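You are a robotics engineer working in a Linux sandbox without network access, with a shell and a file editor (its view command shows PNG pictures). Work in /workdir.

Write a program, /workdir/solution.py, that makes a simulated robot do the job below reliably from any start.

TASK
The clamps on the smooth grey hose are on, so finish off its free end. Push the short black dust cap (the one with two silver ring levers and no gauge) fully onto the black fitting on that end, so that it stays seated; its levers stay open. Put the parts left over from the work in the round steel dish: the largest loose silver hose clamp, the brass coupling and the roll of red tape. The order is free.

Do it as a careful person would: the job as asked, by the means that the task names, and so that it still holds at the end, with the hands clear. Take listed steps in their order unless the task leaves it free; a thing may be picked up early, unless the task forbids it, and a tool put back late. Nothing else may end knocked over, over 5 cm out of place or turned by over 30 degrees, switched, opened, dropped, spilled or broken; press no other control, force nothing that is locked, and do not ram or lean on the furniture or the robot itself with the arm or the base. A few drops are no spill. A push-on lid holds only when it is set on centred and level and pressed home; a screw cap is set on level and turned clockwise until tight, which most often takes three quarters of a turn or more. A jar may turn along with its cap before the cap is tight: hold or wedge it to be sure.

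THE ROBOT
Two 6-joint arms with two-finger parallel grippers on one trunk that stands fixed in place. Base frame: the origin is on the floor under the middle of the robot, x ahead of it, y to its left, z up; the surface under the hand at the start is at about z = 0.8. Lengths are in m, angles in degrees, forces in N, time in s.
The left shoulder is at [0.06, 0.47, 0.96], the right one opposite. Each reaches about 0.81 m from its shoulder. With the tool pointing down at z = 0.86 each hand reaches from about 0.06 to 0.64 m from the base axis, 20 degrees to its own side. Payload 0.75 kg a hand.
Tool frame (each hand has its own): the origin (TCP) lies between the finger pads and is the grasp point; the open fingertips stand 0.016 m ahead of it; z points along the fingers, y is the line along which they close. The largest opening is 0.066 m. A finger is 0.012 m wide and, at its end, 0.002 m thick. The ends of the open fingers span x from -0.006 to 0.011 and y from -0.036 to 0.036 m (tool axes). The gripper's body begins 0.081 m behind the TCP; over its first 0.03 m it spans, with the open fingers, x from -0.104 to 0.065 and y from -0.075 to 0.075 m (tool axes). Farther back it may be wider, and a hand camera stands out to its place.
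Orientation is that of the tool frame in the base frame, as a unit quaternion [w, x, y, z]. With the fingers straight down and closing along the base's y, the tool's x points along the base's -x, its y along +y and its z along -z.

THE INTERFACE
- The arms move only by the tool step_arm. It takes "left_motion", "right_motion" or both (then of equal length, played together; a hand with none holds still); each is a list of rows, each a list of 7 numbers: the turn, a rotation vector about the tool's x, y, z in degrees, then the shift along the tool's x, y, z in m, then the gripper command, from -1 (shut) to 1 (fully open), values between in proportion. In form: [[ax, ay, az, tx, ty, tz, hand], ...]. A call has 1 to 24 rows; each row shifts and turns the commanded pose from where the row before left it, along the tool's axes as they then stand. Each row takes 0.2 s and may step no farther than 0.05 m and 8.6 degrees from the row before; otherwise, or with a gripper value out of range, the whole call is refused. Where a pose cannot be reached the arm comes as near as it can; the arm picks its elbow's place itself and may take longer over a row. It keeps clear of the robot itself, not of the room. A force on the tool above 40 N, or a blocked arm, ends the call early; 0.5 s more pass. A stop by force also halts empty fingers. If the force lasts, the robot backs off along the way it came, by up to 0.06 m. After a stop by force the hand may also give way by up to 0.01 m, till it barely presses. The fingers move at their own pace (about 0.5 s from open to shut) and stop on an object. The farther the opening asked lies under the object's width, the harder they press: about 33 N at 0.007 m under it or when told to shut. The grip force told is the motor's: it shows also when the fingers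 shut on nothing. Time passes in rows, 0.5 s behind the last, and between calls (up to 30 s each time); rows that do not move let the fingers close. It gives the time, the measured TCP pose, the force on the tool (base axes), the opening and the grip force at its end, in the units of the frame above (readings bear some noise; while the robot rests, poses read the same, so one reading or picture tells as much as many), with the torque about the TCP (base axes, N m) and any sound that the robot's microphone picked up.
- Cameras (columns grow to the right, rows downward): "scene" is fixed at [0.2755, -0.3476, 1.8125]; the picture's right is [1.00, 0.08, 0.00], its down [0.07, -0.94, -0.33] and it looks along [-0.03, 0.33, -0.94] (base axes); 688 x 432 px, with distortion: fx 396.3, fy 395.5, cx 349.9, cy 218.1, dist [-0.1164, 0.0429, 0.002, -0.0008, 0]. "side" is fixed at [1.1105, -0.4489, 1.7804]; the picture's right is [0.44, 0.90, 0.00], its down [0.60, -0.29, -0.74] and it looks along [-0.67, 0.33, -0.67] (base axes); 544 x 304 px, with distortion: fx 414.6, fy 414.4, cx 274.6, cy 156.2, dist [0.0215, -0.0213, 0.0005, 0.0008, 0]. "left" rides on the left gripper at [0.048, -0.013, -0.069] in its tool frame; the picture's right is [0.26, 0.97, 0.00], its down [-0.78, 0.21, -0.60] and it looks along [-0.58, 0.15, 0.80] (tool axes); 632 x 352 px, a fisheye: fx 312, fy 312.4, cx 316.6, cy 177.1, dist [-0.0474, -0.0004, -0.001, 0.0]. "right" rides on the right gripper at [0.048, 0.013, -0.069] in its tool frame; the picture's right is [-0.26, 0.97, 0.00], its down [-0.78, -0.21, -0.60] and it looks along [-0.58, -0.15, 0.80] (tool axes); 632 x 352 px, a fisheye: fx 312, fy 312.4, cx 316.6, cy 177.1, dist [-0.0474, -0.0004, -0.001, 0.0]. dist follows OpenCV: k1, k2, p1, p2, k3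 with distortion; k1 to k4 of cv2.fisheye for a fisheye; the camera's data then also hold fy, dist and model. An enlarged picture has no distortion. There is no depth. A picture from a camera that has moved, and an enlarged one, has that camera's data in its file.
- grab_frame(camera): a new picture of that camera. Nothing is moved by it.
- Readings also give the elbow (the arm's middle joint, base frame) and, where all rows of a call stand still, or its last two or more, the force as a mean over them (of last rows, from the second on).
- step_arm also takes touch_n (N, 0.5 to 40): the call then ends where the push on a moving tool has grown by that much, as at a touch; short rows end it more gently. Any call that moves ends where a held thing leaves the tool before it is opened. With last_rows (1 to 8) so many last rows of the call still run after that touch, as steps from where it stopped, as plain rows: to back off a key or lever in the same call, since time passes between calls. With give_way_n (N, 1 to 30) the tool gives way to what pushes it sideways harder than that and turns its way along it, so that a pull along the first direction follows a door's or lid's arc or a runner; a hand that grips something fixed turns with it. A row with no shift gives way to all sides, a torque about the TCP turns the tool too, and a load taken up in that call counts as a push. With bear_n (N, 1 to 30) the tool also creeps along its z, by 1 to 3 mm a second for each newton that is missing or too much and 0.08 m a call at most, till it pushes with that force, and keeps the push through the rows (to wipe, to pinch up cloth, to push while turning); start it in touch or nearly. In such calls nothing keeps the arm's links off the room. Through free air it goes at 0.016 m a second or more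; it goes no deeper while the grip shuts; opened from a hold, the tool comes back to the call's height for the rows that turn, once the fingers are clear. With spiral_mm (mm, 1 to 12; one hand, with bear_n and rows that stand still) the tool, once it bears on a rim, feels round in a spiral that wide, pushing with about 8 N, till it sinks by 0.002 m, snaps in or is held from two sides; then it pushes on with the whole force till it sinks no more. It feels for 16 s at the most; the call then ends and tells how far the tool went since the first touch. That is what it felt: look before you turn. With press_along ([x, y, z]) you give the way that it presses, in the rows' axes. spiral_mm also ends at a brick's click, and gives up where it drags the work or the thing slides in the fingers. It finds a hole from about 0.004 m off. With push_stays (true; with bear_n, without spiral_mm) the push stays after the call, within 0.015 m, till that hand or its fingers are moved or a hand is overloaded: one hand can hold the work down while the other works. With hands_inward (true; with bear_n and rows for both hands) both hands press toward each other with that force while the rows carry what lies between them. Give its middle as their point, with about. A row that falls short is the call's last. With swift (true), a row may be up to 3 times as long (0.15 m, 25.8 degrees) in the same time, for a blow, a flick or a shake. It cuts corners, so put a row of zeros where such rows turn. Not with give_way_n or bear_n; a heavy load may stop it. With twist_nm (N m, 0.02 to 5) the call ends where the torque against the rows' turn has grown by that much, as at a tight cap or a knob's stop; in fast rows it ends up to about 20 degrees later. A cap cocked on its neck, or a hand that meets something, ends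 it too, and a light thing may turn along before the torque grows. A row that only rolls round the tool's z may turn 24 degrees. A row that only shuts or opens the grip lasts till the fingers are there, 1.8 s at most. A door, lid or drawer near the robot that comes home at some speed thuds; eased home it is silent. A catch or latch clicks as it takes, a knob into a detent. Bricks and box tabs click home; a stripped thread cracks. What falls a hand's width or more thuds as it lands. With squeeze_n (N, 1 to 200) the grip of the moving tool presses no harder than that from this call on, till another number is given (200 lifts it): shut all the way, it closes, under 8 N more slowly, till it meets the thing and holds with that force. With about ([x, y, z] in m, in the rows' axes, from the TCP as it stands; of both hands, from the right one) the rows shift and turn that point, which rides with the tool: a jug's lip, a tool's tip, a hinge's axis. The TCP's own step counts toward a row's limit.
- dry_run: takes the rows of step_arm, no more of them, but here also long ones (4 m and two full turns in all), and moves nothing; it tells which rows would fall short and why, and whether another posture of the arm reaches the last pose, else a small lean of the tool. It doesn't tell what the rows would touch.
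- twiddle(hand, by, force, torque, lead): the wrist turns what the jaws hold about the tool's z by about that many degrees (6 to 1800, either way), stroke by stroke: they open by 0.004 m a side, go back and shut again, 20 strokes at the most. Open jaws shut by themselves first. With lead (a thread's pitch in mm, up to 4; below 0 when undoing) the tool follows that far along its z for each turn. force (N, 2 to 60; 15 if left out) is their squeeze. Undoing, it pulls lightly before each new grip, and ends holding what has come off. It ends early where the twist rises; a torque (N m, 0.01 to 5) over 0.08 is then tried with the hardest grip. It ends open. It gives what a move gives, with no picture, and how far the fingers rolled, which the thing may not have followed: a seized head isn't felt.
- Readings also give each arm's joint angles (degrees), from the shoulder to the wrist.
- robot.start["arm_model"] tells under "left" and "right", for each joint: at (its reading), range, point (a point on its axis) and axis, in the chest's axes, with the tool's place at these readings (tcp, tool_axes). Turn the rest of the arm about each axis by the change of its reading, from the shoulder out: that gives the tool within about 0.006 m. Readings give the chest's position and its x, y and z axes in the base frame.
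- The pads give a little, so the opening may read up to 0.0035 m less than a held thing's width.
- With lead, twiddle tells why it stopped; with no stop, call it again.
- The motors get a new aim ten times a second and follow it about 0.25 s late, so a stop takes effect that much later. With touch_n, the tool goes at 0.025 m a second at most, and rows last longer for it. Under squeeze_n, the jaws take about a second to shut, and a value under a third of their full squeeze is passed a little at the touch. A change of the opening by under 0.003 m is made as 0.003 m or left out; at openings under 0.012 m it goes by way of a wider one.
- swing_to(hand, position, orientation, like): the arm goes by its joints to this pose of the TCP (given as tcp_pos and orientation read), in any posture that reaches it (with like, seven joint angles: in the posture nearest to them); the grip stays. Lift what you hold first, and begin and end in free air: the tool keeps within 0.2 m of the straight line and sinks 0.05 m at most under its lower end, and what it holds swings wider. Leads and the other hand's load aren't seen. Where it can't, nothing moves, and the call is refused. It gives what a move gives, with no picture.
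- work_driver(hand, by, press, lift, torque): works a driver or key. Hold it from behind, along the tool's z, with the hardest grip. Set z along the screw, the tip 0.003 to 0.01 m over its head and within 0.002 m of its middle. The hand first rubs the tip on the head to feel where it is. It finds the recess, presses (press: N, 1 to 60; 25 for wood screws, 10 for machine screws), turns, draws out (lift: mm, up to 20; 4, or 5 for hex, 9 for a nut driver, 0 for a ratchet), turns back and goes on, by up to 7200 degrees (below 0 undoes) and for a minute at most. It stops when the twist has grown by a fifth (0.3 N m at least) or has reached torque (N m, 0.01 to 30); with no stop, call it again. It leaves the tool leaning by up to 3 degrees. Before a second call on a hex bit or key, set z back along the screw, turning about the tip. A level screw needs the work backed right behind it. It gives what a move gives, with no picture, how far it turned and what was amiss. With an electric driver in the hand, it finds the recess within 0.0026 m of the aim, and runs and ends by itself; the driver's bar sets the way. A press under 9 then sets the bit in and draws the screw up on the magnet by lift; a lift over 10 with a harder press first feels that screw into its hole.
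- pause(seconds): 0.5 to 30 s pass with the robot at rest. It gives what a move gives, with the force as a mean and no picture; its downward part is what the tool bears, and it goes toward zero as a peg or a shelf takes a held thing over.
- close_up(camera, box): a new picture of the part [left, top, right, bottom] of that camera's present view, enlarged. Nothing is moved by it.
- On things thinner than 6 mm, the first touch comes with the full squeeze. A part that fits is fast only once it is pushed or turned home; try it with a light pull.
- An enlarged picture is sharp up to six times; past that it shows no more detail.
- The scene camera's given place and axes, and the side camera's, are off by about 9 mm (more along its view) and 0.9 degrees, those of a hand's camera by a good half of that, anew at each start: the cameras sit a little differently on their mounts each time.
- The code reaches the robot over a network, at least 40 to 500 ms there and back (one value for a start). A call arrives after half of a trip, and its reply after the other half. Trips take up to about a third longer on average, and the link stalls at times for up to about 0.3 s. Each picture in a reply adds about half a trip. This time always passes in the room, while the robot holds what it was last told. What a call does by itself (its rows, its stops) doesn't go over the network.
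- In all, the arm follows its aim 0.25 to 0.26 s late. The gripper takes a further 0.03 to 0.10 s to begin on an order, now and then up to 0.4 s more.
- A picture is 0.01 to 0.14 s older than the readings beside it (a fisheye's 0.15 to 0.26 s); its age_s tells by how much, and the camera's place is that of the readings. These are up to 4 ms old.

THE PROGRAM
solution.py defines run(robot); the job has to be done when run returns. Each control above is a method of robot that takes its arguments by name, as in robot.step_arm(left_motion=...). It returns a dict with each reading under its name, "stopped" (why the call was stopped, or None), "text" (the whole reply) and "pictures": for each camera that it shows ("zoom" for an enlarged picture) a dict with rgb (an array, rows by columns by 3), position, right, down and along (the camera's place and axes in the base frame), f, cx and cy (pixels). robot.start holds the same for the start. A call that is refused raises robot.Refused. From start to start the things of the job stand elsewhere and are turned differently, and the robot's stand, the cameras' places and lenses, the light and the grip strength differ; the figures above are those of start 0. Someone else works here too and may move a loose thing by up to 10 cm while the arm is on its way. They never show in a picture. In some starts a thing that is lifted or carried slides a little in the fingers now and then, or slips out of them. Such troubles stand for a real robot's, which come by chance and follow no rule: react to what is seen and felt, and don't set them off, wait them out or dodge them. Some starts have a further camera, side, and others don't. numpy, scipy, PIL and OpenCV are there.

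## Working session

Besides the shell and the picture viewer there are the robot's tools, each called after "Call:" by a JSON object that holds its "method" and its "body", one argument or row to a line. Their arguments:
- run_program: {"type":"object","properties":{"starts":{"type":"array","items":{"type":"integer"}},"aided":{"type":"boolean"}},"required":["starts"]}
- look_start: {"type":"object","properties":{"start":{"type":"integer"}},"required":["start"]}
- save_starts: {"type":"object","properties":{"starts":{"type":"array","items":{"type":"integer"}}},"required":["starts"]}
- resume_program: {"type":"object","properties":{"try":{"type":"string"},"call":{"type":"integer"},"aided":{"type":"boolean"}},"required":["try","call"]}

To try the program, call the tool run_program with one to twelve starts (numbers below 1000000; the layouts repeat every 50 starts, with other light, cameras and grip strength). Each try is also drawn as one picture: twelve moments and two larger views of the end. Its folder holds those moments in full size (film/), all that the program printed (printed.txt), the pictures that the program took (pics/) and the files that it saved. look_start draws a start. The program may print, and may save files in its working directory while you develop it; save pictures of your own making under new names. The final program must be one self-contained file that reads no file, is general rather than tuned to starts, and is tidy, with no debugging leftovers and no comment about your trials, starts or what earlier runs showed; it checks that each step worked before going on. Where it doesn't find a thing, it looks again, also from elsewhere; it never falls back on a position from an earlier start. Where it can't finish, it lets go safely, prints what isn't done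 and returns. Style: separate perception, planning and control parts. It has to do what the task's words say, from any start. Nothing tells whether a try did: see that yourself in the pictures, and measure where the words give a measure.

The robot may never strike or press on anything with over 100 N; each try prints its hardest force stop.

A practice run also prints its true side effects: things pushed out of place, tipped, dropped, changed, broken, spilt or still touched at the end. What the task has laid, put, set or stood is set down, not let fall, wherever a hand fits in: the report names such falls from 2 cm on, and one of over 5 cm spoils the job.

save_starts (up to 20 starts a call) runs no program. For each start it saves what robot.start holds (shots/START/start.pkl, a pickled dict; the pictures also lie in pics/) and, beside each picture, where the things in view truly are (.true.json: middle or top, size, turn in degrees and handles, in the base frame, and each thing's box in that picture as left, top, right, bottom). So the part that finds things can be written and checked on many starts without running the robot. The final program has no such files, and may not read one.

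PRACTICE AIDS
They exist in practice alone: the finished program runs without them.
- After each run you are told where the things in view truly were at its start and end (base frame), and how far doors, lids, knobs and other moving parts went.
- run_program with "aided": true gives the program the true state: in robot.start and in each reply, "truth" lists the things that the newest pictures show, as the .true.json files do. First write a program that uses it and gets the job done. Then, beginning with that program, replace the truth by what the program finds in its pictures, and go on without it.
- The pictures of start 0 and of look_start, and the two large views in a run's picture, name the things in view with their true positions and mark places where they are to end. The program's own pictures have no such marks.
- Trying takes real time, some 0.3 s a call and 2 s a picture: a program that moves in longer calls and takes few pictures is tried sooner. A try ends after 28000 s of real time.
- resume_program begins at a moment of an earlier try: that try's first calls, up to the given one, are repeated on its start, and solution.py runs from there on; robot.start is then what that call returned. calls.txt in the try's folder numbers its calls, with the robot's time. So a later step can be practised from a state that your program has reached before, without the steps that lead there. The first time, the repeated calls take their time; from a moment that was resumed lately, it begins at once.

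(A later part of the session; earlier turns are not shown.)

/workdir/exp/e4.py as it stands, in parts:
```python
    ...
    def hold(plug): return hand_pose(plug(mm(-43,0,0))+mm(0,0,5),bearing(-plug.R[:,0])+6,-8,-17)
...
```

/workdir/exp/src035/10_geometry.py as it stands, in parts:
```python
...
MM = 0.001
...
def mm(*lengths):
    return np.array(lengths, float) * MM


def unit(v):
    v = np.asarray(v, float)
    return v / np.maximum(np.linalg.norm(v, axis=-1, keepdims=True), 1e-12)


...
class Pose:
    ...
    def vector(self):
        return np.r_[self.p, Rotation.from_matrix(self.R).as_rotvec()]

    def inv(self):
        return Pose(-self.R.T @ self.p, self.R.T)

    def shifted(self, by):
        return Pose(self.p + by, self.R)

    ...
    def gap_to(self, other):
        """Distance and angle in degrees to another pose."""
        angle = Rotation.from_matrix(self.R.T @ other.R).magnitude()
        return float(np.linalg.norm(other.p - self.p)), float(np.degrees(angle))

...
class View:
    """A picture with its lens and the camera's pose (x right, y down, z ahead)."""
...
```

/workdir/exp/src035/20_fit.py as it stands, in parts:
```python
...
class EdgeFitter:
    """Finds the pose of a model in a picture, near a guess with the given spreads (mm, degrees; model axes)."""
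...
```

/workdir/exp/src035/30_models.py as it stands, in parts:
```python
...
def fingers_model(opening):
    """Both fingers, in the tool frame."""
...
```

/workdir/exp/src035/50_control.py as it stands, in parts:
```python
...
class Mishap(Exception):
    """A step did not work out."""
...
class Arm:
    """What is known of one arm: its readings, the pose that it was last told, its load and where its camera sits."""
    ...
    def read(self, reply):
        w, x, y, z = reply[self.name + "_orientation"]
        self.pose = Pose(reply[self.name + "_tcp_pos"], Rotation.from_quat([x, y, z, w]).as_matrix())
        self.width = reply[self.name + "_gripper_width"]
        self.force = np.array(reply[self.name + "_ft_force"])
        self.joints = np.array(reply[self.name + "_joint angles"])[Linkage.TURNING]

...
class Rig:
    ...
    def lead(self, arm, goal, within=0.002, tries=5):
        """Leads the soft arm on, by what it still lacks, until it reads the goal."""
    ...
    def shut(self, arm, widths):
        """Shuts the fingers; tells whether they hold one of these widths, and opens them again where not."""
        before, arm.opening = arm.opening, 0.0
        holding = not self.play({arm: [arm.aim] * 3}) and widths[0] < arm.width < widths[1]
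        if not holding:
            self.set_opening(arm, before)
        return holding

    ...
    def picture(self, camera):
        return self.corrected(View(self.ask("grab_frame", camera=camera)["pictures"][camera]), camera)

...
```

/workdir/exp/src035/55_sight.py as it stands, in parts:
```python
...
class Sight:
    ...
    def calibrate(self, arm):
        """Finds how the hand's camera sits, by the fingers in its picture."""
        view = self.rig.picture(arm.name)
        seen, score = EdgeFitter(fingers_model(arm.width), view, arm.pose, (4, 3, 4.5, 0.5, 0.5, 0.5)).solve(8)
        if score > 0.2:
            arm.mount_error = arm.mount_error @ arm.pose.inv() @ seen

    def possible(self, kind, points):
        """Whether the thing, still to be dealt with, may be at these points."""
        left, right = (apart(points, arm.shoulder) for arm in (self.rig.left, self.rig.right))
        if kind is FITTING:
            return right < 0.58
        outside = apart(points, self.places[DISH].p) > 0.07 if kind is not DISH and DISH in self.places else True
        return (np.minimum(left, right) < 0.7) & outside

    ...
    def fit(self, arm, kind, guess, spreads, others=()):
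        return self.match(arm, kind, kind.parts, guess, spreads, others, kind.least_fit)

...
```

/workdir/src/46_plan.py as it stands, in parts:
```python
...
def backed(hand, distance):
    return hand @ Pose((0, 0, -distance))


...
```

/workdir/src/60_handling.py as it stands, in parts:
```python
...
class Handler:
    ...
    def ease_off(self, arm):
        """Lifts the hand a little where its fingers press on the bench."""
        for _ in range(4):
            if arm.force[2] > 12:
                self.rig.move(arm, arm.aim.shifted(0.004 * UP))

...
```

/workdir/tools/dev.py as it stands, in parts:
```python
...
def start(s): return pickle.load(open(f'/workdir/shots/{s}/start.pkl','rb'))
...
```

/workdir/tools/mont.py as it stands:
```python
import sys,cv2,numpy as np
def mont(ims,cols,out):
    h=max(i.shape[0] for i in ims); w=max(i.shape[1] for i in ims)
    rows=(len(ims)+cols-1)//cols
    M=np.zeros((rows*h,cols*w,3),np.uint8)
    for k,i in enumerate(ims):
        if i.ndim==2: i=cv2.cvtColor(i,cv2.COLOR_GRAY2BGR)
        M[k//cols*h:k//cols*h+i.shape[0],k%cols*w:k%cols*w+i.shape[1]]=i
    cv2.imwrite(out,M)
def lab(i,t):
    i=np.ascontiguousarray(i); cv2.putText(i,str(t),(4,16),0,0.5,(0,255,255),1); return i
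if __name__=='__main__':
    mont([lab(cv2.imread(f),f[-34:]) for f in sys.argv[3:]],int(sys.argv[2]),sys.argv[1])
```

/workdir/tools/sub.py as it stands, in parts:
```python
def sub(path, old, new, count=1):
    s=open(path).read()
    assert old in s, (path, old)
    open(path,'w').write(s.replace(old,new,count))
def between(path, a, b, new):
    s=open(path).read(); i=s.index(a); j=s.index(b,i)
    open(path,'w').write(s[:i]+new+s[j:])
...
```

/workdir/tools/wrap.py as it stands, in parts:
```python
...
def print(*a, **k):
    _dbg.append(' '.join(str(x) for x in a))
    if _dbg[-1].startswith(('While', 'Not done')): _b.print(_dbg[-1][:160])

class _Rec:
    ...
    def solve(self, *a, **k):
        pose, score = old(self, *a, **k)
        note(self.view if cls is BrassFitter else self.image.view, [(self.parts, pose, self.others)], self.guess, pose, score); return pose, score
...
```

```bash
cd /workdir; python3 - <<'EOF'
exec(open('tools/sub.py').read())
between(S,'''    def calibrate(self, arm):''','''    def possible(self''','''    def calibrate(self, arm):
        """Finds how the hand's camera sits, by the fingers in its picture; its place is least sure along its view."""
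        view, fingers = self.rig.picture(arm.name), fingers_model(arm.width)
        guesses = [arm.pose.shifted(depth * unit(arm.pose.p - view.pose.p)) for depth in mm(0, -9, 9, -17, 17)]
        fits = [EdgeFitter(fingers, view, guess, (4, 3, 4.5, 0.5, 0.5, 0.5)).solve(8) for guess in guesses]
        seen, score = max(fits, key=lambda fit: fit[1])
        if score > 0.2:
            arm.mount_error = arm.mount_error @ arm.pose.inv() @ seen

''')
between(H,'''        """Comes down on a thing in stages''','''        else:
            raise Mishap(f"the {arm.name} hand missed''','''        """Comes down on a thing in stages, looking at each, and shuts the fingers on it; after a miss, deeper."""
        pose, short = self.sight.places[kind], 0.0
        for attempt in range(3):
            for height, spread, tilt, within in self.STAGES:
                pose = self.sight.fit(arm, kind, pose, (spread,) * 3 + (tilt, tilt, kind.yaw_spread * tilt / 4))
                goal = backed(pose @ hold.hand, height or short)
                self.rig.lead(arm, goal, within, 4 if height else 12)
            self.ease_off(arm)
            arrived = arm.pose.gap_to(goal)[0] < 0.004 * (1 + attempt)
            if arrived and self.rig.shut(arm, hold.widths):
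                break
            short += -0.0025 if arrived else 0.0007
''')
EOF
sed -n 14,27p src/55_sight.py; sed -n 64,86p src/60_handling.py; awk 'length>120' src/*.py; W=170 tools/dbg.sh 037_start202 | sed -n '/stow coupling/,/stow clamp/p' | cut -c1-150; python3 tools/sum.py 037 | grep -v '^  fits' | grep -v 'look_in_dish\|heard: snap\| | \|missed' | cut -c1-170
```

```text
        self.places = {}

    def calibrate(self, arm):
        """Finds how the hand's camera sits, by the fingers in its picture; its place is least sure along its view."""
        view, fingers = self.rig.picture(arm.name), fingers_model(arm.width)
        guesses = [arm.pose.shifted(depth * unit(arm.pose.p - view.pose.p)) for depth in mm(0, -9, 9, -17, 17)]
        fits = [EdgeFitter(fingers, view, guess, (4, 3, 4.5, 0.5, 0.5, 0.5)).solve(8) for guess in guesses]
        seen, score = max(fits, key=lambda fit: fit[1])
        if score > 0.2:
            arm.mount_error = arm.mount_error @ arm.pose.inv() @ seen

    def possible(self, kind, points):
        """Whether the thing, still to be dealt with, may be at these points."""
        left, right = (apart(points, arm.shoulder) for arm in (self.rig.left, self.rig.right))
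        for _ in range(4):
            if arm.force[2] > 12:
                self.rig.move(arm, arm.aim.shifted(0.004 * UP))

    def close_on(self, arm, kind, hold):
        """Comes down on a thing in stages, looking at each, and shuts the fingers on it; after a miss, deeper."""
        pose, short = self.sight.places[kind], 0.0
        for attempt in range(3):
            for height, spread, tilt, within in self.STAGES:
                pose = self.sight.fit(arm, kind, pose, (spread,) * 3 + (tilt, tilt, kind.yaw_spread * tilt / 4))
                goal = backed(pose @ hold.hand, height or short)
                self.rig.lead(arm, goal, within, 4 if height else 12)
            self.ease_off(arm)
            arrived = arm.pose.gap_to(goal)[0] < 0.004 * (1 + attempt)
            if arrived and self.rig.shut(arm, hold.widths):
                break
            short += -0.0025 if arrived else 0.0007
        else:
            raise Mishap(f"the {arm.name} hand missed the {kind.name}")
        held = arm.pose.inv() @ pose
        arm.load = Load(kind, held.shifted((0, -held(hold.hand.p)[1], 0)), arm.width, [arm.pose])

    def take(self, arm, kind, hold):
[6] stow coupling
[6] inspect L coupling
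     [8] spot: {coupling: 0.99, cap: 0.84, clamp: 0.34}(0.284 0.047 0.800 y10 p0)
  fit3  score 0.89 moved [ 0.5  0.9 -0.1] [0.8 1.8 2.2] at [0.284 0.048 0.8  ] yaw 12.3 pitch -1.8
  fit4  score 0.95 moved [ 0.9  0.1 -0.8] [-0.3 -0.1  1. ] at [0.285 0.049 0.799] yaw 13.3 pitch -1.7
  fit5  score 0.94 moved [0.4 0.7 0.9] [-0.  -0.4  0.6] at [0.285 0.049 0.8  ] yaw 13.9 pitch -1.4
     [18] close_on: L p[0.285 0.048 0.821] off[-3.  2. -8.] w51.2 q[ 62.  35.  85.   1.  61. -15.] s0.485 lean 1 twist -14 err [-1.2  0.  -0.4] fz4
   [20] step_arm stopped in row 5 (left hand): the held thing left the tool; the commanded pose is now the  []
   MISHAP in put_in_dish the brass coupling slipped out of the left hand
While dealing with the brass coupling: the brass coupling slipped out of the left hand.
[20] look_round [coupling] [coupling clamp tape cap]
     [24] search: {cap: 0.93, coupling: 1.0, clamp: 0.84, tape: 0.99} dish(0.351 0.231 0.800 y0 p0) fitting(0.443 -0.274 0.821 y136 p5) cap(0.326 -0.0
[24] stow coupling
[24] inspect L coupling
     [27] spot: {coupling: 1.0, cap: 0.8, clamp: 0.74}(0.308 0.125 0.800 y40 p0)
  fit6  score 0.89 moved [-0.7  2.7 -2. ] [-0.2  0.4  0.7] at [0.305 0.127 0.798] yaw 40.7 pitch -0.4
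  fit7  score 0.02 moved [ 3.1  3.5 -1.6] [-0.6  0.2 -2.2] at [0.305 0.132 0.796] yaw 38.4 pitch -0.6
  fit8  score 0.22 moved [35.1 16.5 -3.6] [-2.2  4.4 -6.3] at [0.321 0.162 0.794] yaw 34.2 pitch -4.6
   MISHAP in close_on the left hand lost sight of the brass coupling
While dealing with the brass coupling: the left hand lost sight of the brass coupling.
[34] look_round [coupling] [coupling clamp tape cap]
     [39] search: {cap: 0.93, coupling: 1.0, clamp: 0.84, tape: 0.99} dish(0.351 0.231 0.800 y0 p0) fitting(0.443 -0.274 0.821 y136 p5) cap(0.326 -0.0
[39] stow coupling
[39] inspect L coupling
     [42] spot: {coupling: 0.97, cap: 0.41, clamp: 0.82}(0.382 0.124 0.800 y40 p0)
  fit9  score 0.90 moved [ 1.2 -0.6 -1.4] [ 0.4 -0.6  1.3] at [0.383 0.124 0.799] yaw 41.3 pitch 0.6
  fit10  score 0.89 moved [0.4 0.6 0.1] [ 0.4 -0.1 -0.2] at [0.383 0.125 0.799] yaw 41.0 pitch 0.7
  fit11  score 0.96 moved [-0.   0.2 -0. ] [-0.1  0.5 -0.4] at [0.383 0.125 0.799] yaw 40.6 pitch 0.3
     [53] close_on: L p[0.385 0.124 0.818] off[-1.  4. -3.] w51.2 q[47. 35. 86. -0. 60. -2.] s0.481 lean 1 twist -2 err [-0.4  0.  -1.8] fz4
  fit12  score 0.69 moved [20.5  8.4 -0.2] [-1.   0.4 -0. ] at [0.372 0.239 0.8  ] yaw -0.0 pitch -0.4
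     [61] lower: True(0.402 0.231 0.833 y160 p0)[-0.2 -0.1  0.3]
     [62] let_go: L p[0.402 0.231 0.833] off[-3.  2. -7.] w63.2 q[ 35.  24. 102.  -0.  54.  15.] s0.425
     [63] put_in_dish: coupling(0.028 -0.010 0.814 y70 p0)
  fit13  score 0.64 moved [ 0.6 -0.1  0.7] [ 0.1  0.2 -0. ] at [0.373 0.239 0.801] yaw -0.0 pitch -0.6
  fit14  score 0.92 moved [ 1.  -0.2 -0.9] [-0.1 -0.6  1.7] at [0.401 0.23  0.813] yaw 71.7 pitch 0.9
     [67] look_in_dish: coupling(0.028 -0.009 0.813 y72 p1)
[67] stow clamp
== 037_start202
   mouth 43(8.8) 26(0.5) 22(0.9) 15(1.4) 10(1.0) 6(0.9) 2(0.3) 1(0.8) -5(0.6) -12(0.7) -16(1.3) -20(1.0)
   bear 8/8 14/14 19/19 0/0
   [20] step_arm stopped in row 5 (left hand): the held thing left the tool; the commanded pose is now the  []
   MISHAP in put_in_dish the brass coupling slipped out of the left hand
   MISHAP in close_on the left hand lost sight of the brass coupling
== 037_start205
   mouth 40(10.7) 27(2.5) 21(1.7) 15(0.8) 11(0.8) 6(0.9) 4(1.0) -1(0.5) -6(0.8) -12(0.6) -15(1.1) -22(0.9)
   bear 8/8 14/14 16/19 0/0
== 037_start208
   mouth 38(11.9) 30(6.6) 22(4.5) 15(0.6) 9(0.1) 6(0.8) 4(0.4) -1(1.1) -5(0.9) -10(0.9) -16(1.4) -17(1.4)
   bear 8/8 14/14 19/19 0/0
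== 037_start211
   mouth 42(3.2) 26(2.3) 21(1.1) 15(1.5) 10(0.9) 6(1.6) 1(1.4) 1(0.7) -2(0.8) -5(0.6) -10(0.7) -16(1.3) -18(1.3)
   bear 8/8 14/14 19/19 0/0
== 037_start214
   mouth 40(7.0) 42(8.4) 26(6.0) 19(0.6) 15(2.2) 10(3.2) 7(1.1) 2(0.9) -1(1.0) -5(0.7) -9(1.1) -16(0.9) -21(1.9)
   bear 8/8 14/14 19/19 0/0
== 037_start217
   mouth 47(12.6) 41(7.5) 27(5.7) 21(2.0) 15(2.7) 9(0.7) 6(1.2) 4(1.2) -2(0.5) -5(1.5) -10(0.2) -16(0.6) -20(0.9)
   bear 8/8 14/14 19/19 0/0
== 037_start223
   mouth 41(7.8) 30(1.0) 21(1.4) 15(1.6) 9(0.3) 5(0.3) 3(0.3) -1(0.3) -5(0.8) -12(1.2) -16(0.7) -21(0.5)
   bear 8/8 14/14 19/19 0/0
== 037_start225
   mouth 43(7.2) 25(2.6) 21(0.9) 16(4.3) 10(0.6) 6(0.4) 2(0.8) -1(0.9) -5(0.6) -10(1.4) -16(1.9) -17(0.9)
   bear 8/8 14/14 19/19 23/23 26/22 29/23 32/22 31/21 0/0
   [227] step_arm stopped in row 5 (right hand): the force on the tool passed its limit at 40 N (the reading []
   [233] step_arm stopped in row 5 (right hand): the arm was blocked; the commanded pose is now the measured []
   [234] step_arm stopped in row 8 (right hand): the force on the tool passed its limit at 40 N (the reading []
== 037_start231
   mouth 42(10.4) 27(3.8) 22(0.4) 16(1.9) 8(0.9) 6(1.2) 3(1.2) 2(1.0) -2(0.8) -4(0.9) -11(1.2) -16(1.4) -20(1.3)
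   bear 8/8 11/14 12/19 16/19 0/0
== 037_start233
   mouth 38(5.1) 28(1.5) 20(0.5) 15(1.2) 10(0.9) 5(0.3) 4(0.9) -1(0.4) -5(1.3) -12(0.9) -16(1.1) -21(0.8)
   bear 8/8 14/14 19/19 23/23 0/0
Not done: the wide clamp is not seen in the dish.
```

Call:
{"method": "save_starts", "body": {
  "starts": [300,301,302,303,304,305,306,307,308,309,310,311,312,313,314,315,316,317,318,319]
}}

```text
shots/300: start.pkl, pics/000_scene.true.json, pics/000_right.true.json, pics/000_left.true.json, pics/000_side.true.json
shots/301: start.pkl, pics/000_scene.true.json, pics/000_right.true.json, pics/000_left.true.json, pics/000_side.true.json
shots/302: start.pkl, pics/000_scene.true.json, pics/000_right.true.json, pics/000_left.true.json, pics/000_side.true.json
shots/303: start.pkl, pics/000_scene.true.json, pics/000_right.true.json, pics/000_left.true.json, pics/000_side.true.json
shots/304: start.pkl, pics/000_scene.true.json, pics/000_right.true.json, pics/000_left.true.json, pics/000_side.true.json
shots/305: start.pkl, pics/000_scene.true.json, pics/000_right.true.json, pics/000_left.true.json, pics/000_side.true.json
shots/306: start.pkl, pics/000_scene.true.json, pics/000_right.true.json, pics/000_left.true.json, pics/000_side.true.json
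shots/307: start.pkl, pics/000_scene.true.json, pics/000_right.true.json, pics/000_left.true.json, pics/000_side.true.json
shots/308: start.pkl, pics/000_scene.true.json, pics/000_right.true.json, pics/000_left.true.json, pics/000_side.true.json
shots/309: start.pkl, pics/000_scene.true.json, pics/000_right.true.json, pics/000_left.true.json, pics/000_side.true.json
shots/310: start.pkl, pics/000_scene.true.json, pics/000_right.true.json, pics/000_left.true.json, pics/000_side.true.json
shots/311: start.pkl, pics/000_scene.true.json, pics/000_right.true.json, pics/000_left.true.json, pics/000_side.true.json
shots/312: start.pkl, pics/000_scene.true.json, pics/000_right.true.json, pics/000_left.true.json, pics/000_side.true.json
shots/313: start.pkl, pics/000_scene.true.json, pics/000_right.true.json, pics/000_left.true.json, pics/000_side.true.json
shots/314: start.pkl, pics/000_scene.true.json, pics/000_right.true.json, pics/000_left.true.json, pics/000_side.true.json
shots/315: start.pkl, pics/000_scene.true.json, pics/000_right.true.json, pics/000_left.true.json, pics/000_side.true.json
shots/316: start.pkl, pics/000_scene.true.json, pics/000_right.true.json, pics/000_left.true.json, pics/000_side.true.json
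shots/317: start.pkl, pics/000_scene.true.json, pics/000_right.true.json, pics/000_left.true.json, pics/000_side.true.json
shots/318: start.pkl, pics/000_scene.true.json, pics/000_right.true.json, pics/000_left.true.json, pics/000_side.true.json
shots/319: start.pkl, pics/000_scene.true.json, pics/000_right.true.json, pics/000_left.true.json, pics/000_side.true.json
```

Call:
{"method": "save_starts", "body": {
  "starts": [320,321,322,323,324,325,326,327,328,329,330,331,332,333,334,335,336,337,338,339]
}}

```text
shots/320: start.pkl, pics/000_scene.true.json, pics/000_right.true.json, pics/000_left.true.json, pics/000_side.true.json
shots/321: start.pkl, pics/000_scene.true.json, pics/000_right.true.json, pics/000_left.true.json, pics/000_side.true.json
shots/322: start.pkl, pics/000_scene.true.json, pics/000_right.true.json, pics/000_left.true.json, pics/000_side.true.json
shots/323: start.pkl, pics/000_scene.true.json, pics/000_right.true.json, pics/000_left.true.json, pics/000_side.true.json
shots/324: start.pkl, pics/000_scene.true.json, pics/000_right.true.json, pics/000_left.true.json, pics/000_side.true.json
shots/325: start.pkl, pics/000_scene.true.json, pics/000_right.true.json, pics/000_left.true.json, pics/000_side.true.json
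shots/326: start.pkl, pics/000_scene.true.json, pics/000_right.true.json, pics/000_left.true.json, pics/000_side.true.json
shots/327: start.pkl, pics/000_scene.true.json, pics/000_right.true.json, pics/000_left.true.json, pics/000_side.true.json
shots/328: start.pkl, pics/000_scene.true.json, pics/000_right.true.json, pics/000_left.true.json, pics/000_side.true.json
shots/329: start.pkl, pics/000_scene.true.json, pics/000_right.true.json, pics/000_left.true.json, pics/000_side.true.json
shots/330: start.pkl, pics/000_scene.true.json, pics/000_right.true.json, pics/000_left.true.json, pics/000_side.true.json
shots/331: start.pkl, pics/000_scene.true.json, pics/000_right.true.json, pics/000_left.true.json, pics/000_side.true.json
shots/332: start.pkl, pics/000_scene.true.json, pics/000_right.true.json, pics/000_left.true.json, pics/000_side.true.json
shots/333: start.pkl, pics/000_scene.true.json, pics/000_right.true.json, pics/000_left.true.json, pics/000_side.true.json
shots/334: start.pkl, pics/000_scene.true.json, pics/000_right.true.json, pics/000_left.true.json, pics/000_side.true.json
shots/335: start.pkl, pics/000_scene.true.json, pics/000_right.true.json, pics/000_left.true.json, pics/000_side.true.json
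shots/336: start.pkl, pics/000_scene.true.json, pics/000_right.true.json, pics/000_left.true.json, pics/000_side.true.json
shots/337: start.pkl, pics/000_scene.true.json, pics/000_right.true.json, pics/000_left.true.json, pics/000_side.true.json
shots/338: start.pkl, pics/000_scene.true.json, pics/000_right.true.json, pics/000_left.true.json, pics/000_side.true.json
shots/339: start.pkl, pics/000_scene.true.json, pics/000_right.true.json, pics/000_left.true.json, pics/000_side.true.json
```

```bash
cd /workdir; cat > exp/cal2.py <<'EOF'
exec(open('/workdir/tools/dev.py').read())
out=[]
for n in map(int,sys.argv[1:]):
    s=start(n); line='%d'%n; flag=False
    for c in ('left','right'):
        arm=Arm(c,s); view=View(s['pictures'][c]); parts=fingers_model(arm.width)
        sight=unit(arm.pose.p-view.pose.p); res=[]
        for d in (0,-9,9,-17,17):
            p,sc=EdgeFitter(parts,view,arm.pose.shifted(d*MM*sight),(4,3,4.5,.5,.5,.5)).solve(8)
            res.append((sc,(arm.pose.inv()@p).vector()))
        b=max(res,key=lambda r:r[0]); agree=sum(np.linalg.norm(r[1][:3]-b[1][:3])<0.001 for r in res)
        rgb=s['pictures'][c]['rgb']; mid=rgb[60:300,150:480].reshape(-1,3)
        line+='  %.2f n%d %s med%s'%(b[0],agree,np.round(b[1][:3]*1000).astype(int),np.median(mid,0).astype(int))
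    sc=s['pictures']['scene']['rgb'][130:380,340:560].reshape(-1,3)
    print(line,'scene',np.median(sc,0).astype(int),flush=True)
EOF
(python3 exp/cal2.py $(seq 300 319) > /tmp/c1.txt &  python3 exp/cal2.py $(seq 320 339) > /tmp/c2.txt; wait); cat /tmp/c1.txt /tmp/c2.txt | tr -s ' '
```

```text
300 0.44 n4 [ 2 4 -6] med[51 48 43] 0.52 n4 [ 5 6 -7] med[42 38 32] scene [59 55 51]
301 0.44 n4 [ 1 -4 -2] med[48 45 40] 0.44 n4 [-3 -3 1] med[41 41 38] scene [44 40 35]
302 0.51 n4 [ 0 -1 6] med[58 56 51] 0.47 n3 [-1 -3 -6] med[45 40 34] scene [42 39 35]
303 0.49 n4 [ 0 -4 3] med[60 54 47] 0.46 n3 [-2 -3 -7] med[40 37 32] scene [46 46 43]
304 0.49 n5 [ 5 -1 4] med[54 49 45] 0.54 n4 [-2 -1 -1] med[41 34 29] scene [55 52 47]
305 0.45 n3 [4 3 4] med[56 53 48] 0.53 n4 [ 1 2 -5] med[50 49 46] scene [51 52 53]
306 0.44 n4 [ 3 -7 -3] med[51 47 40] 0.54 n3 [-3 -4 2] med[55 48 39] scene [43 40 35]
307 0.51 n4 [-5 -4 1] med[47 42 39] 0.50 n4 [ 6 -3 -2] med[52 47 43] scene [44 40 38]
308 0.47 n3 [ 6 -4 -12] med[36 35 31] 0.52 n5 [0 2 4] med[52 45 37] scene [51 44 35]
309 0.48 n4 [1 2 4] med[57 53 48] 0.46 n4 [ 1 1 -1] med[39 37 33] scene [55 57 58]
310 0.45 n3 [ 0 0 13] med[56 51 45] 0.49 n4 [-2 0 2] med[54 45 36] scene [57 53 48]
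311 0.47 n4 [-3 -5 0] med[58 54 47] 0.55 n3 [ 3 -4 -8] med[43 38 32] scene [48 47 42]
312 0.40 n3 [ 9 -2 -7] med[36 33 29] 0.54 n3 [ 2 -5 -7] med[47 44 40] scene [68 61 56]
313 0.41 n3 [ 8 -1 -3] med[51 46 40] 0.48 n2 [ -3 -10 -2] med[41 42 36] scene [53 50 47]
314 0.47 n4 [-5 -1 1] med[66 58 47] 0.55 n4 [ 4 -2 -1] med[48 42 32] scene [48 44 38]
315 0.45 n4 [-5 -1 8] med[52 44 35] 0.49 n4 [-4 -2 7] med[50 42 34] scene [39 34 28]
316 0.41 n5 [ 2 -3 2] med[63 59 52] 0.48 n3 [-9 1 7] med[53 47 41] scene [40 39 33]
317 0.50 n4 [3 1 5] med[57 57 54] 0.50 n3 [-4 5 7] med[58 51 44] scene [46 41 37]
318 0.43 n3 [ 9 -1 -10] med[44 40 34] 0.57 n3 [ 3 1 -10] med[46 42 36] scene [66 62 60]
319 0.48 n4 [ 5 -5 -6] med[42 37 29] 0.47 n3 [-6 -4 5] med[53 50 42] scene [47 45 41]
320 0.40 n5 [1 1 3] med[51 45 36] 0.52 n4 [-1 0 4] med[57 49 40] scene [54 53 49]
321 0.46 n4 [ 6 -3 -7] med[47 45 43] 0.51 n4 [ 5 -3 -1] med[51 49 45] scene [46 44 42]
322 0.46 n3 [-5 2 9] med[65 58 51] 0.54 n3 [-3 -6 5] med[51 46 39] scene [62 58 53]
323 0.41 n4 [-4 -3 6] med[58 52 44] 0.45 n4 [ 4 -6 1] med[52 45 36] scene [57 56 52]
324 0.51 n4 [ 4 -2 -2] med[53 50 43] 0.43 n3 [-3 -3 8] med[49 44 35] scene [48 45 41]
325 0.43 n4 [ 1 -3 -2] med[45 43 40] 0.52 n2 [ 12 2 -17] med[57 53 47] scene [43 42 39]
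326 0.47 n4 [-1 0 -4] med[50 47 43] 0.46 n3 [-1 -5 5] med[52 49 46] scene [43 41 37]
327 0.49 n4 [ 0 -2 4] med[60 59 54] 0.46 n5 [-2 2 -1] med[43 41 38] scene [43 40 36]
328 0.43 n4 [2 1 7] med[65 62 58] 0.55 n3 [-3 -3 6] med[51 48 44] scene [49 41 36]
329 0.46 n4 [ 4 -2 -4] med[52 47 40] 0.55 n3 [-3 1 -6] med[61 53 44] scene [45 42 37]
330 0.48 n5 [ 2 -4 -2] med[61 55 48] 0.46 n4 [ 0 -2 -1] med[53 48 41] scene [52 49 43]
331 0.47 n5 [ 1 -2 2] med[51 48 45] 0.51 n4 [-1 3 4] med[52 49 43] scene [55 55 58]
332 0.41 n4 [ 5 -1 -4] med[50 48 46] 0.61 n3 [ 2 -6 1] med[52 49 46] scene [53 52 54]
333 0.48 n4 [0 1 4] med[51 46 41] 0.61 n3 [ 3 -4 -2] med[41 37 32] scene [54 51 48]
334 0.46 n4 [ 3 -1 -5] med[45 43 39] 0.55 n4 [ 3 -2 -4] med[48 42 35] scene [45 42 36]
335 0.46 n4 [ 7 0 -1] med[52 47 42] 0.57 n5 [1 4 1] med[38 35 31] scene [58 57 54]
336 0.38 n4 [-2 -4 4] med[60 57 50] 0.54 n5 [1 2 3] med[60 50 42] scene [48 42 35]
337 0.49 n4 [-1 -4 6] med[57 53 47] 0.57 n3 [ 5 1 -13] med[41 37 30] scene [65 57 50]
338 0.48 n3 [ 6 -3 -7] med[50 47 42] 0.48 n5 [ 1 -1 2] med[61 53 44] scene [59 51 43]
339 0.48 n3 [ 1 7 -3] med[50 48 44] 0.55 n2 [-4 -7 7] med[45 40 34] scene [48 48 46]
```

```bash
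cd /workdir && ls && wc -l src/*.py && cat tools/build.sh
```

```text
__pycache__
exp
pics
runs
shots
solution.py
src
start0
tools
v
  186 src/10_geometry.py
  303 src/20_fit.py
   75 src/30_models.py
  161 src/35_survey.py
   36 src/38_kinds.py
   46 src/45_linkage.py
  285 src/46_plan.py
  215 src/50_control.py
  104 src/55_sight.py
  200 src/60_handling.py
  279 src/70_capping.py
   77 src/90_main.py
 1967 total
#!/bin/bash
# [REPLAY="'013',113"] build.sh main.py [clean]
cd /workdir
cat src/[0-8]*.py $1 > solution.py
[ -z "$2" ] && { cat tools/wrap.py; echo "_REPLAY = (${REPLAY})"; } >> solution.py
python3 -m py_compile solution.py && wc -l solution.py
```

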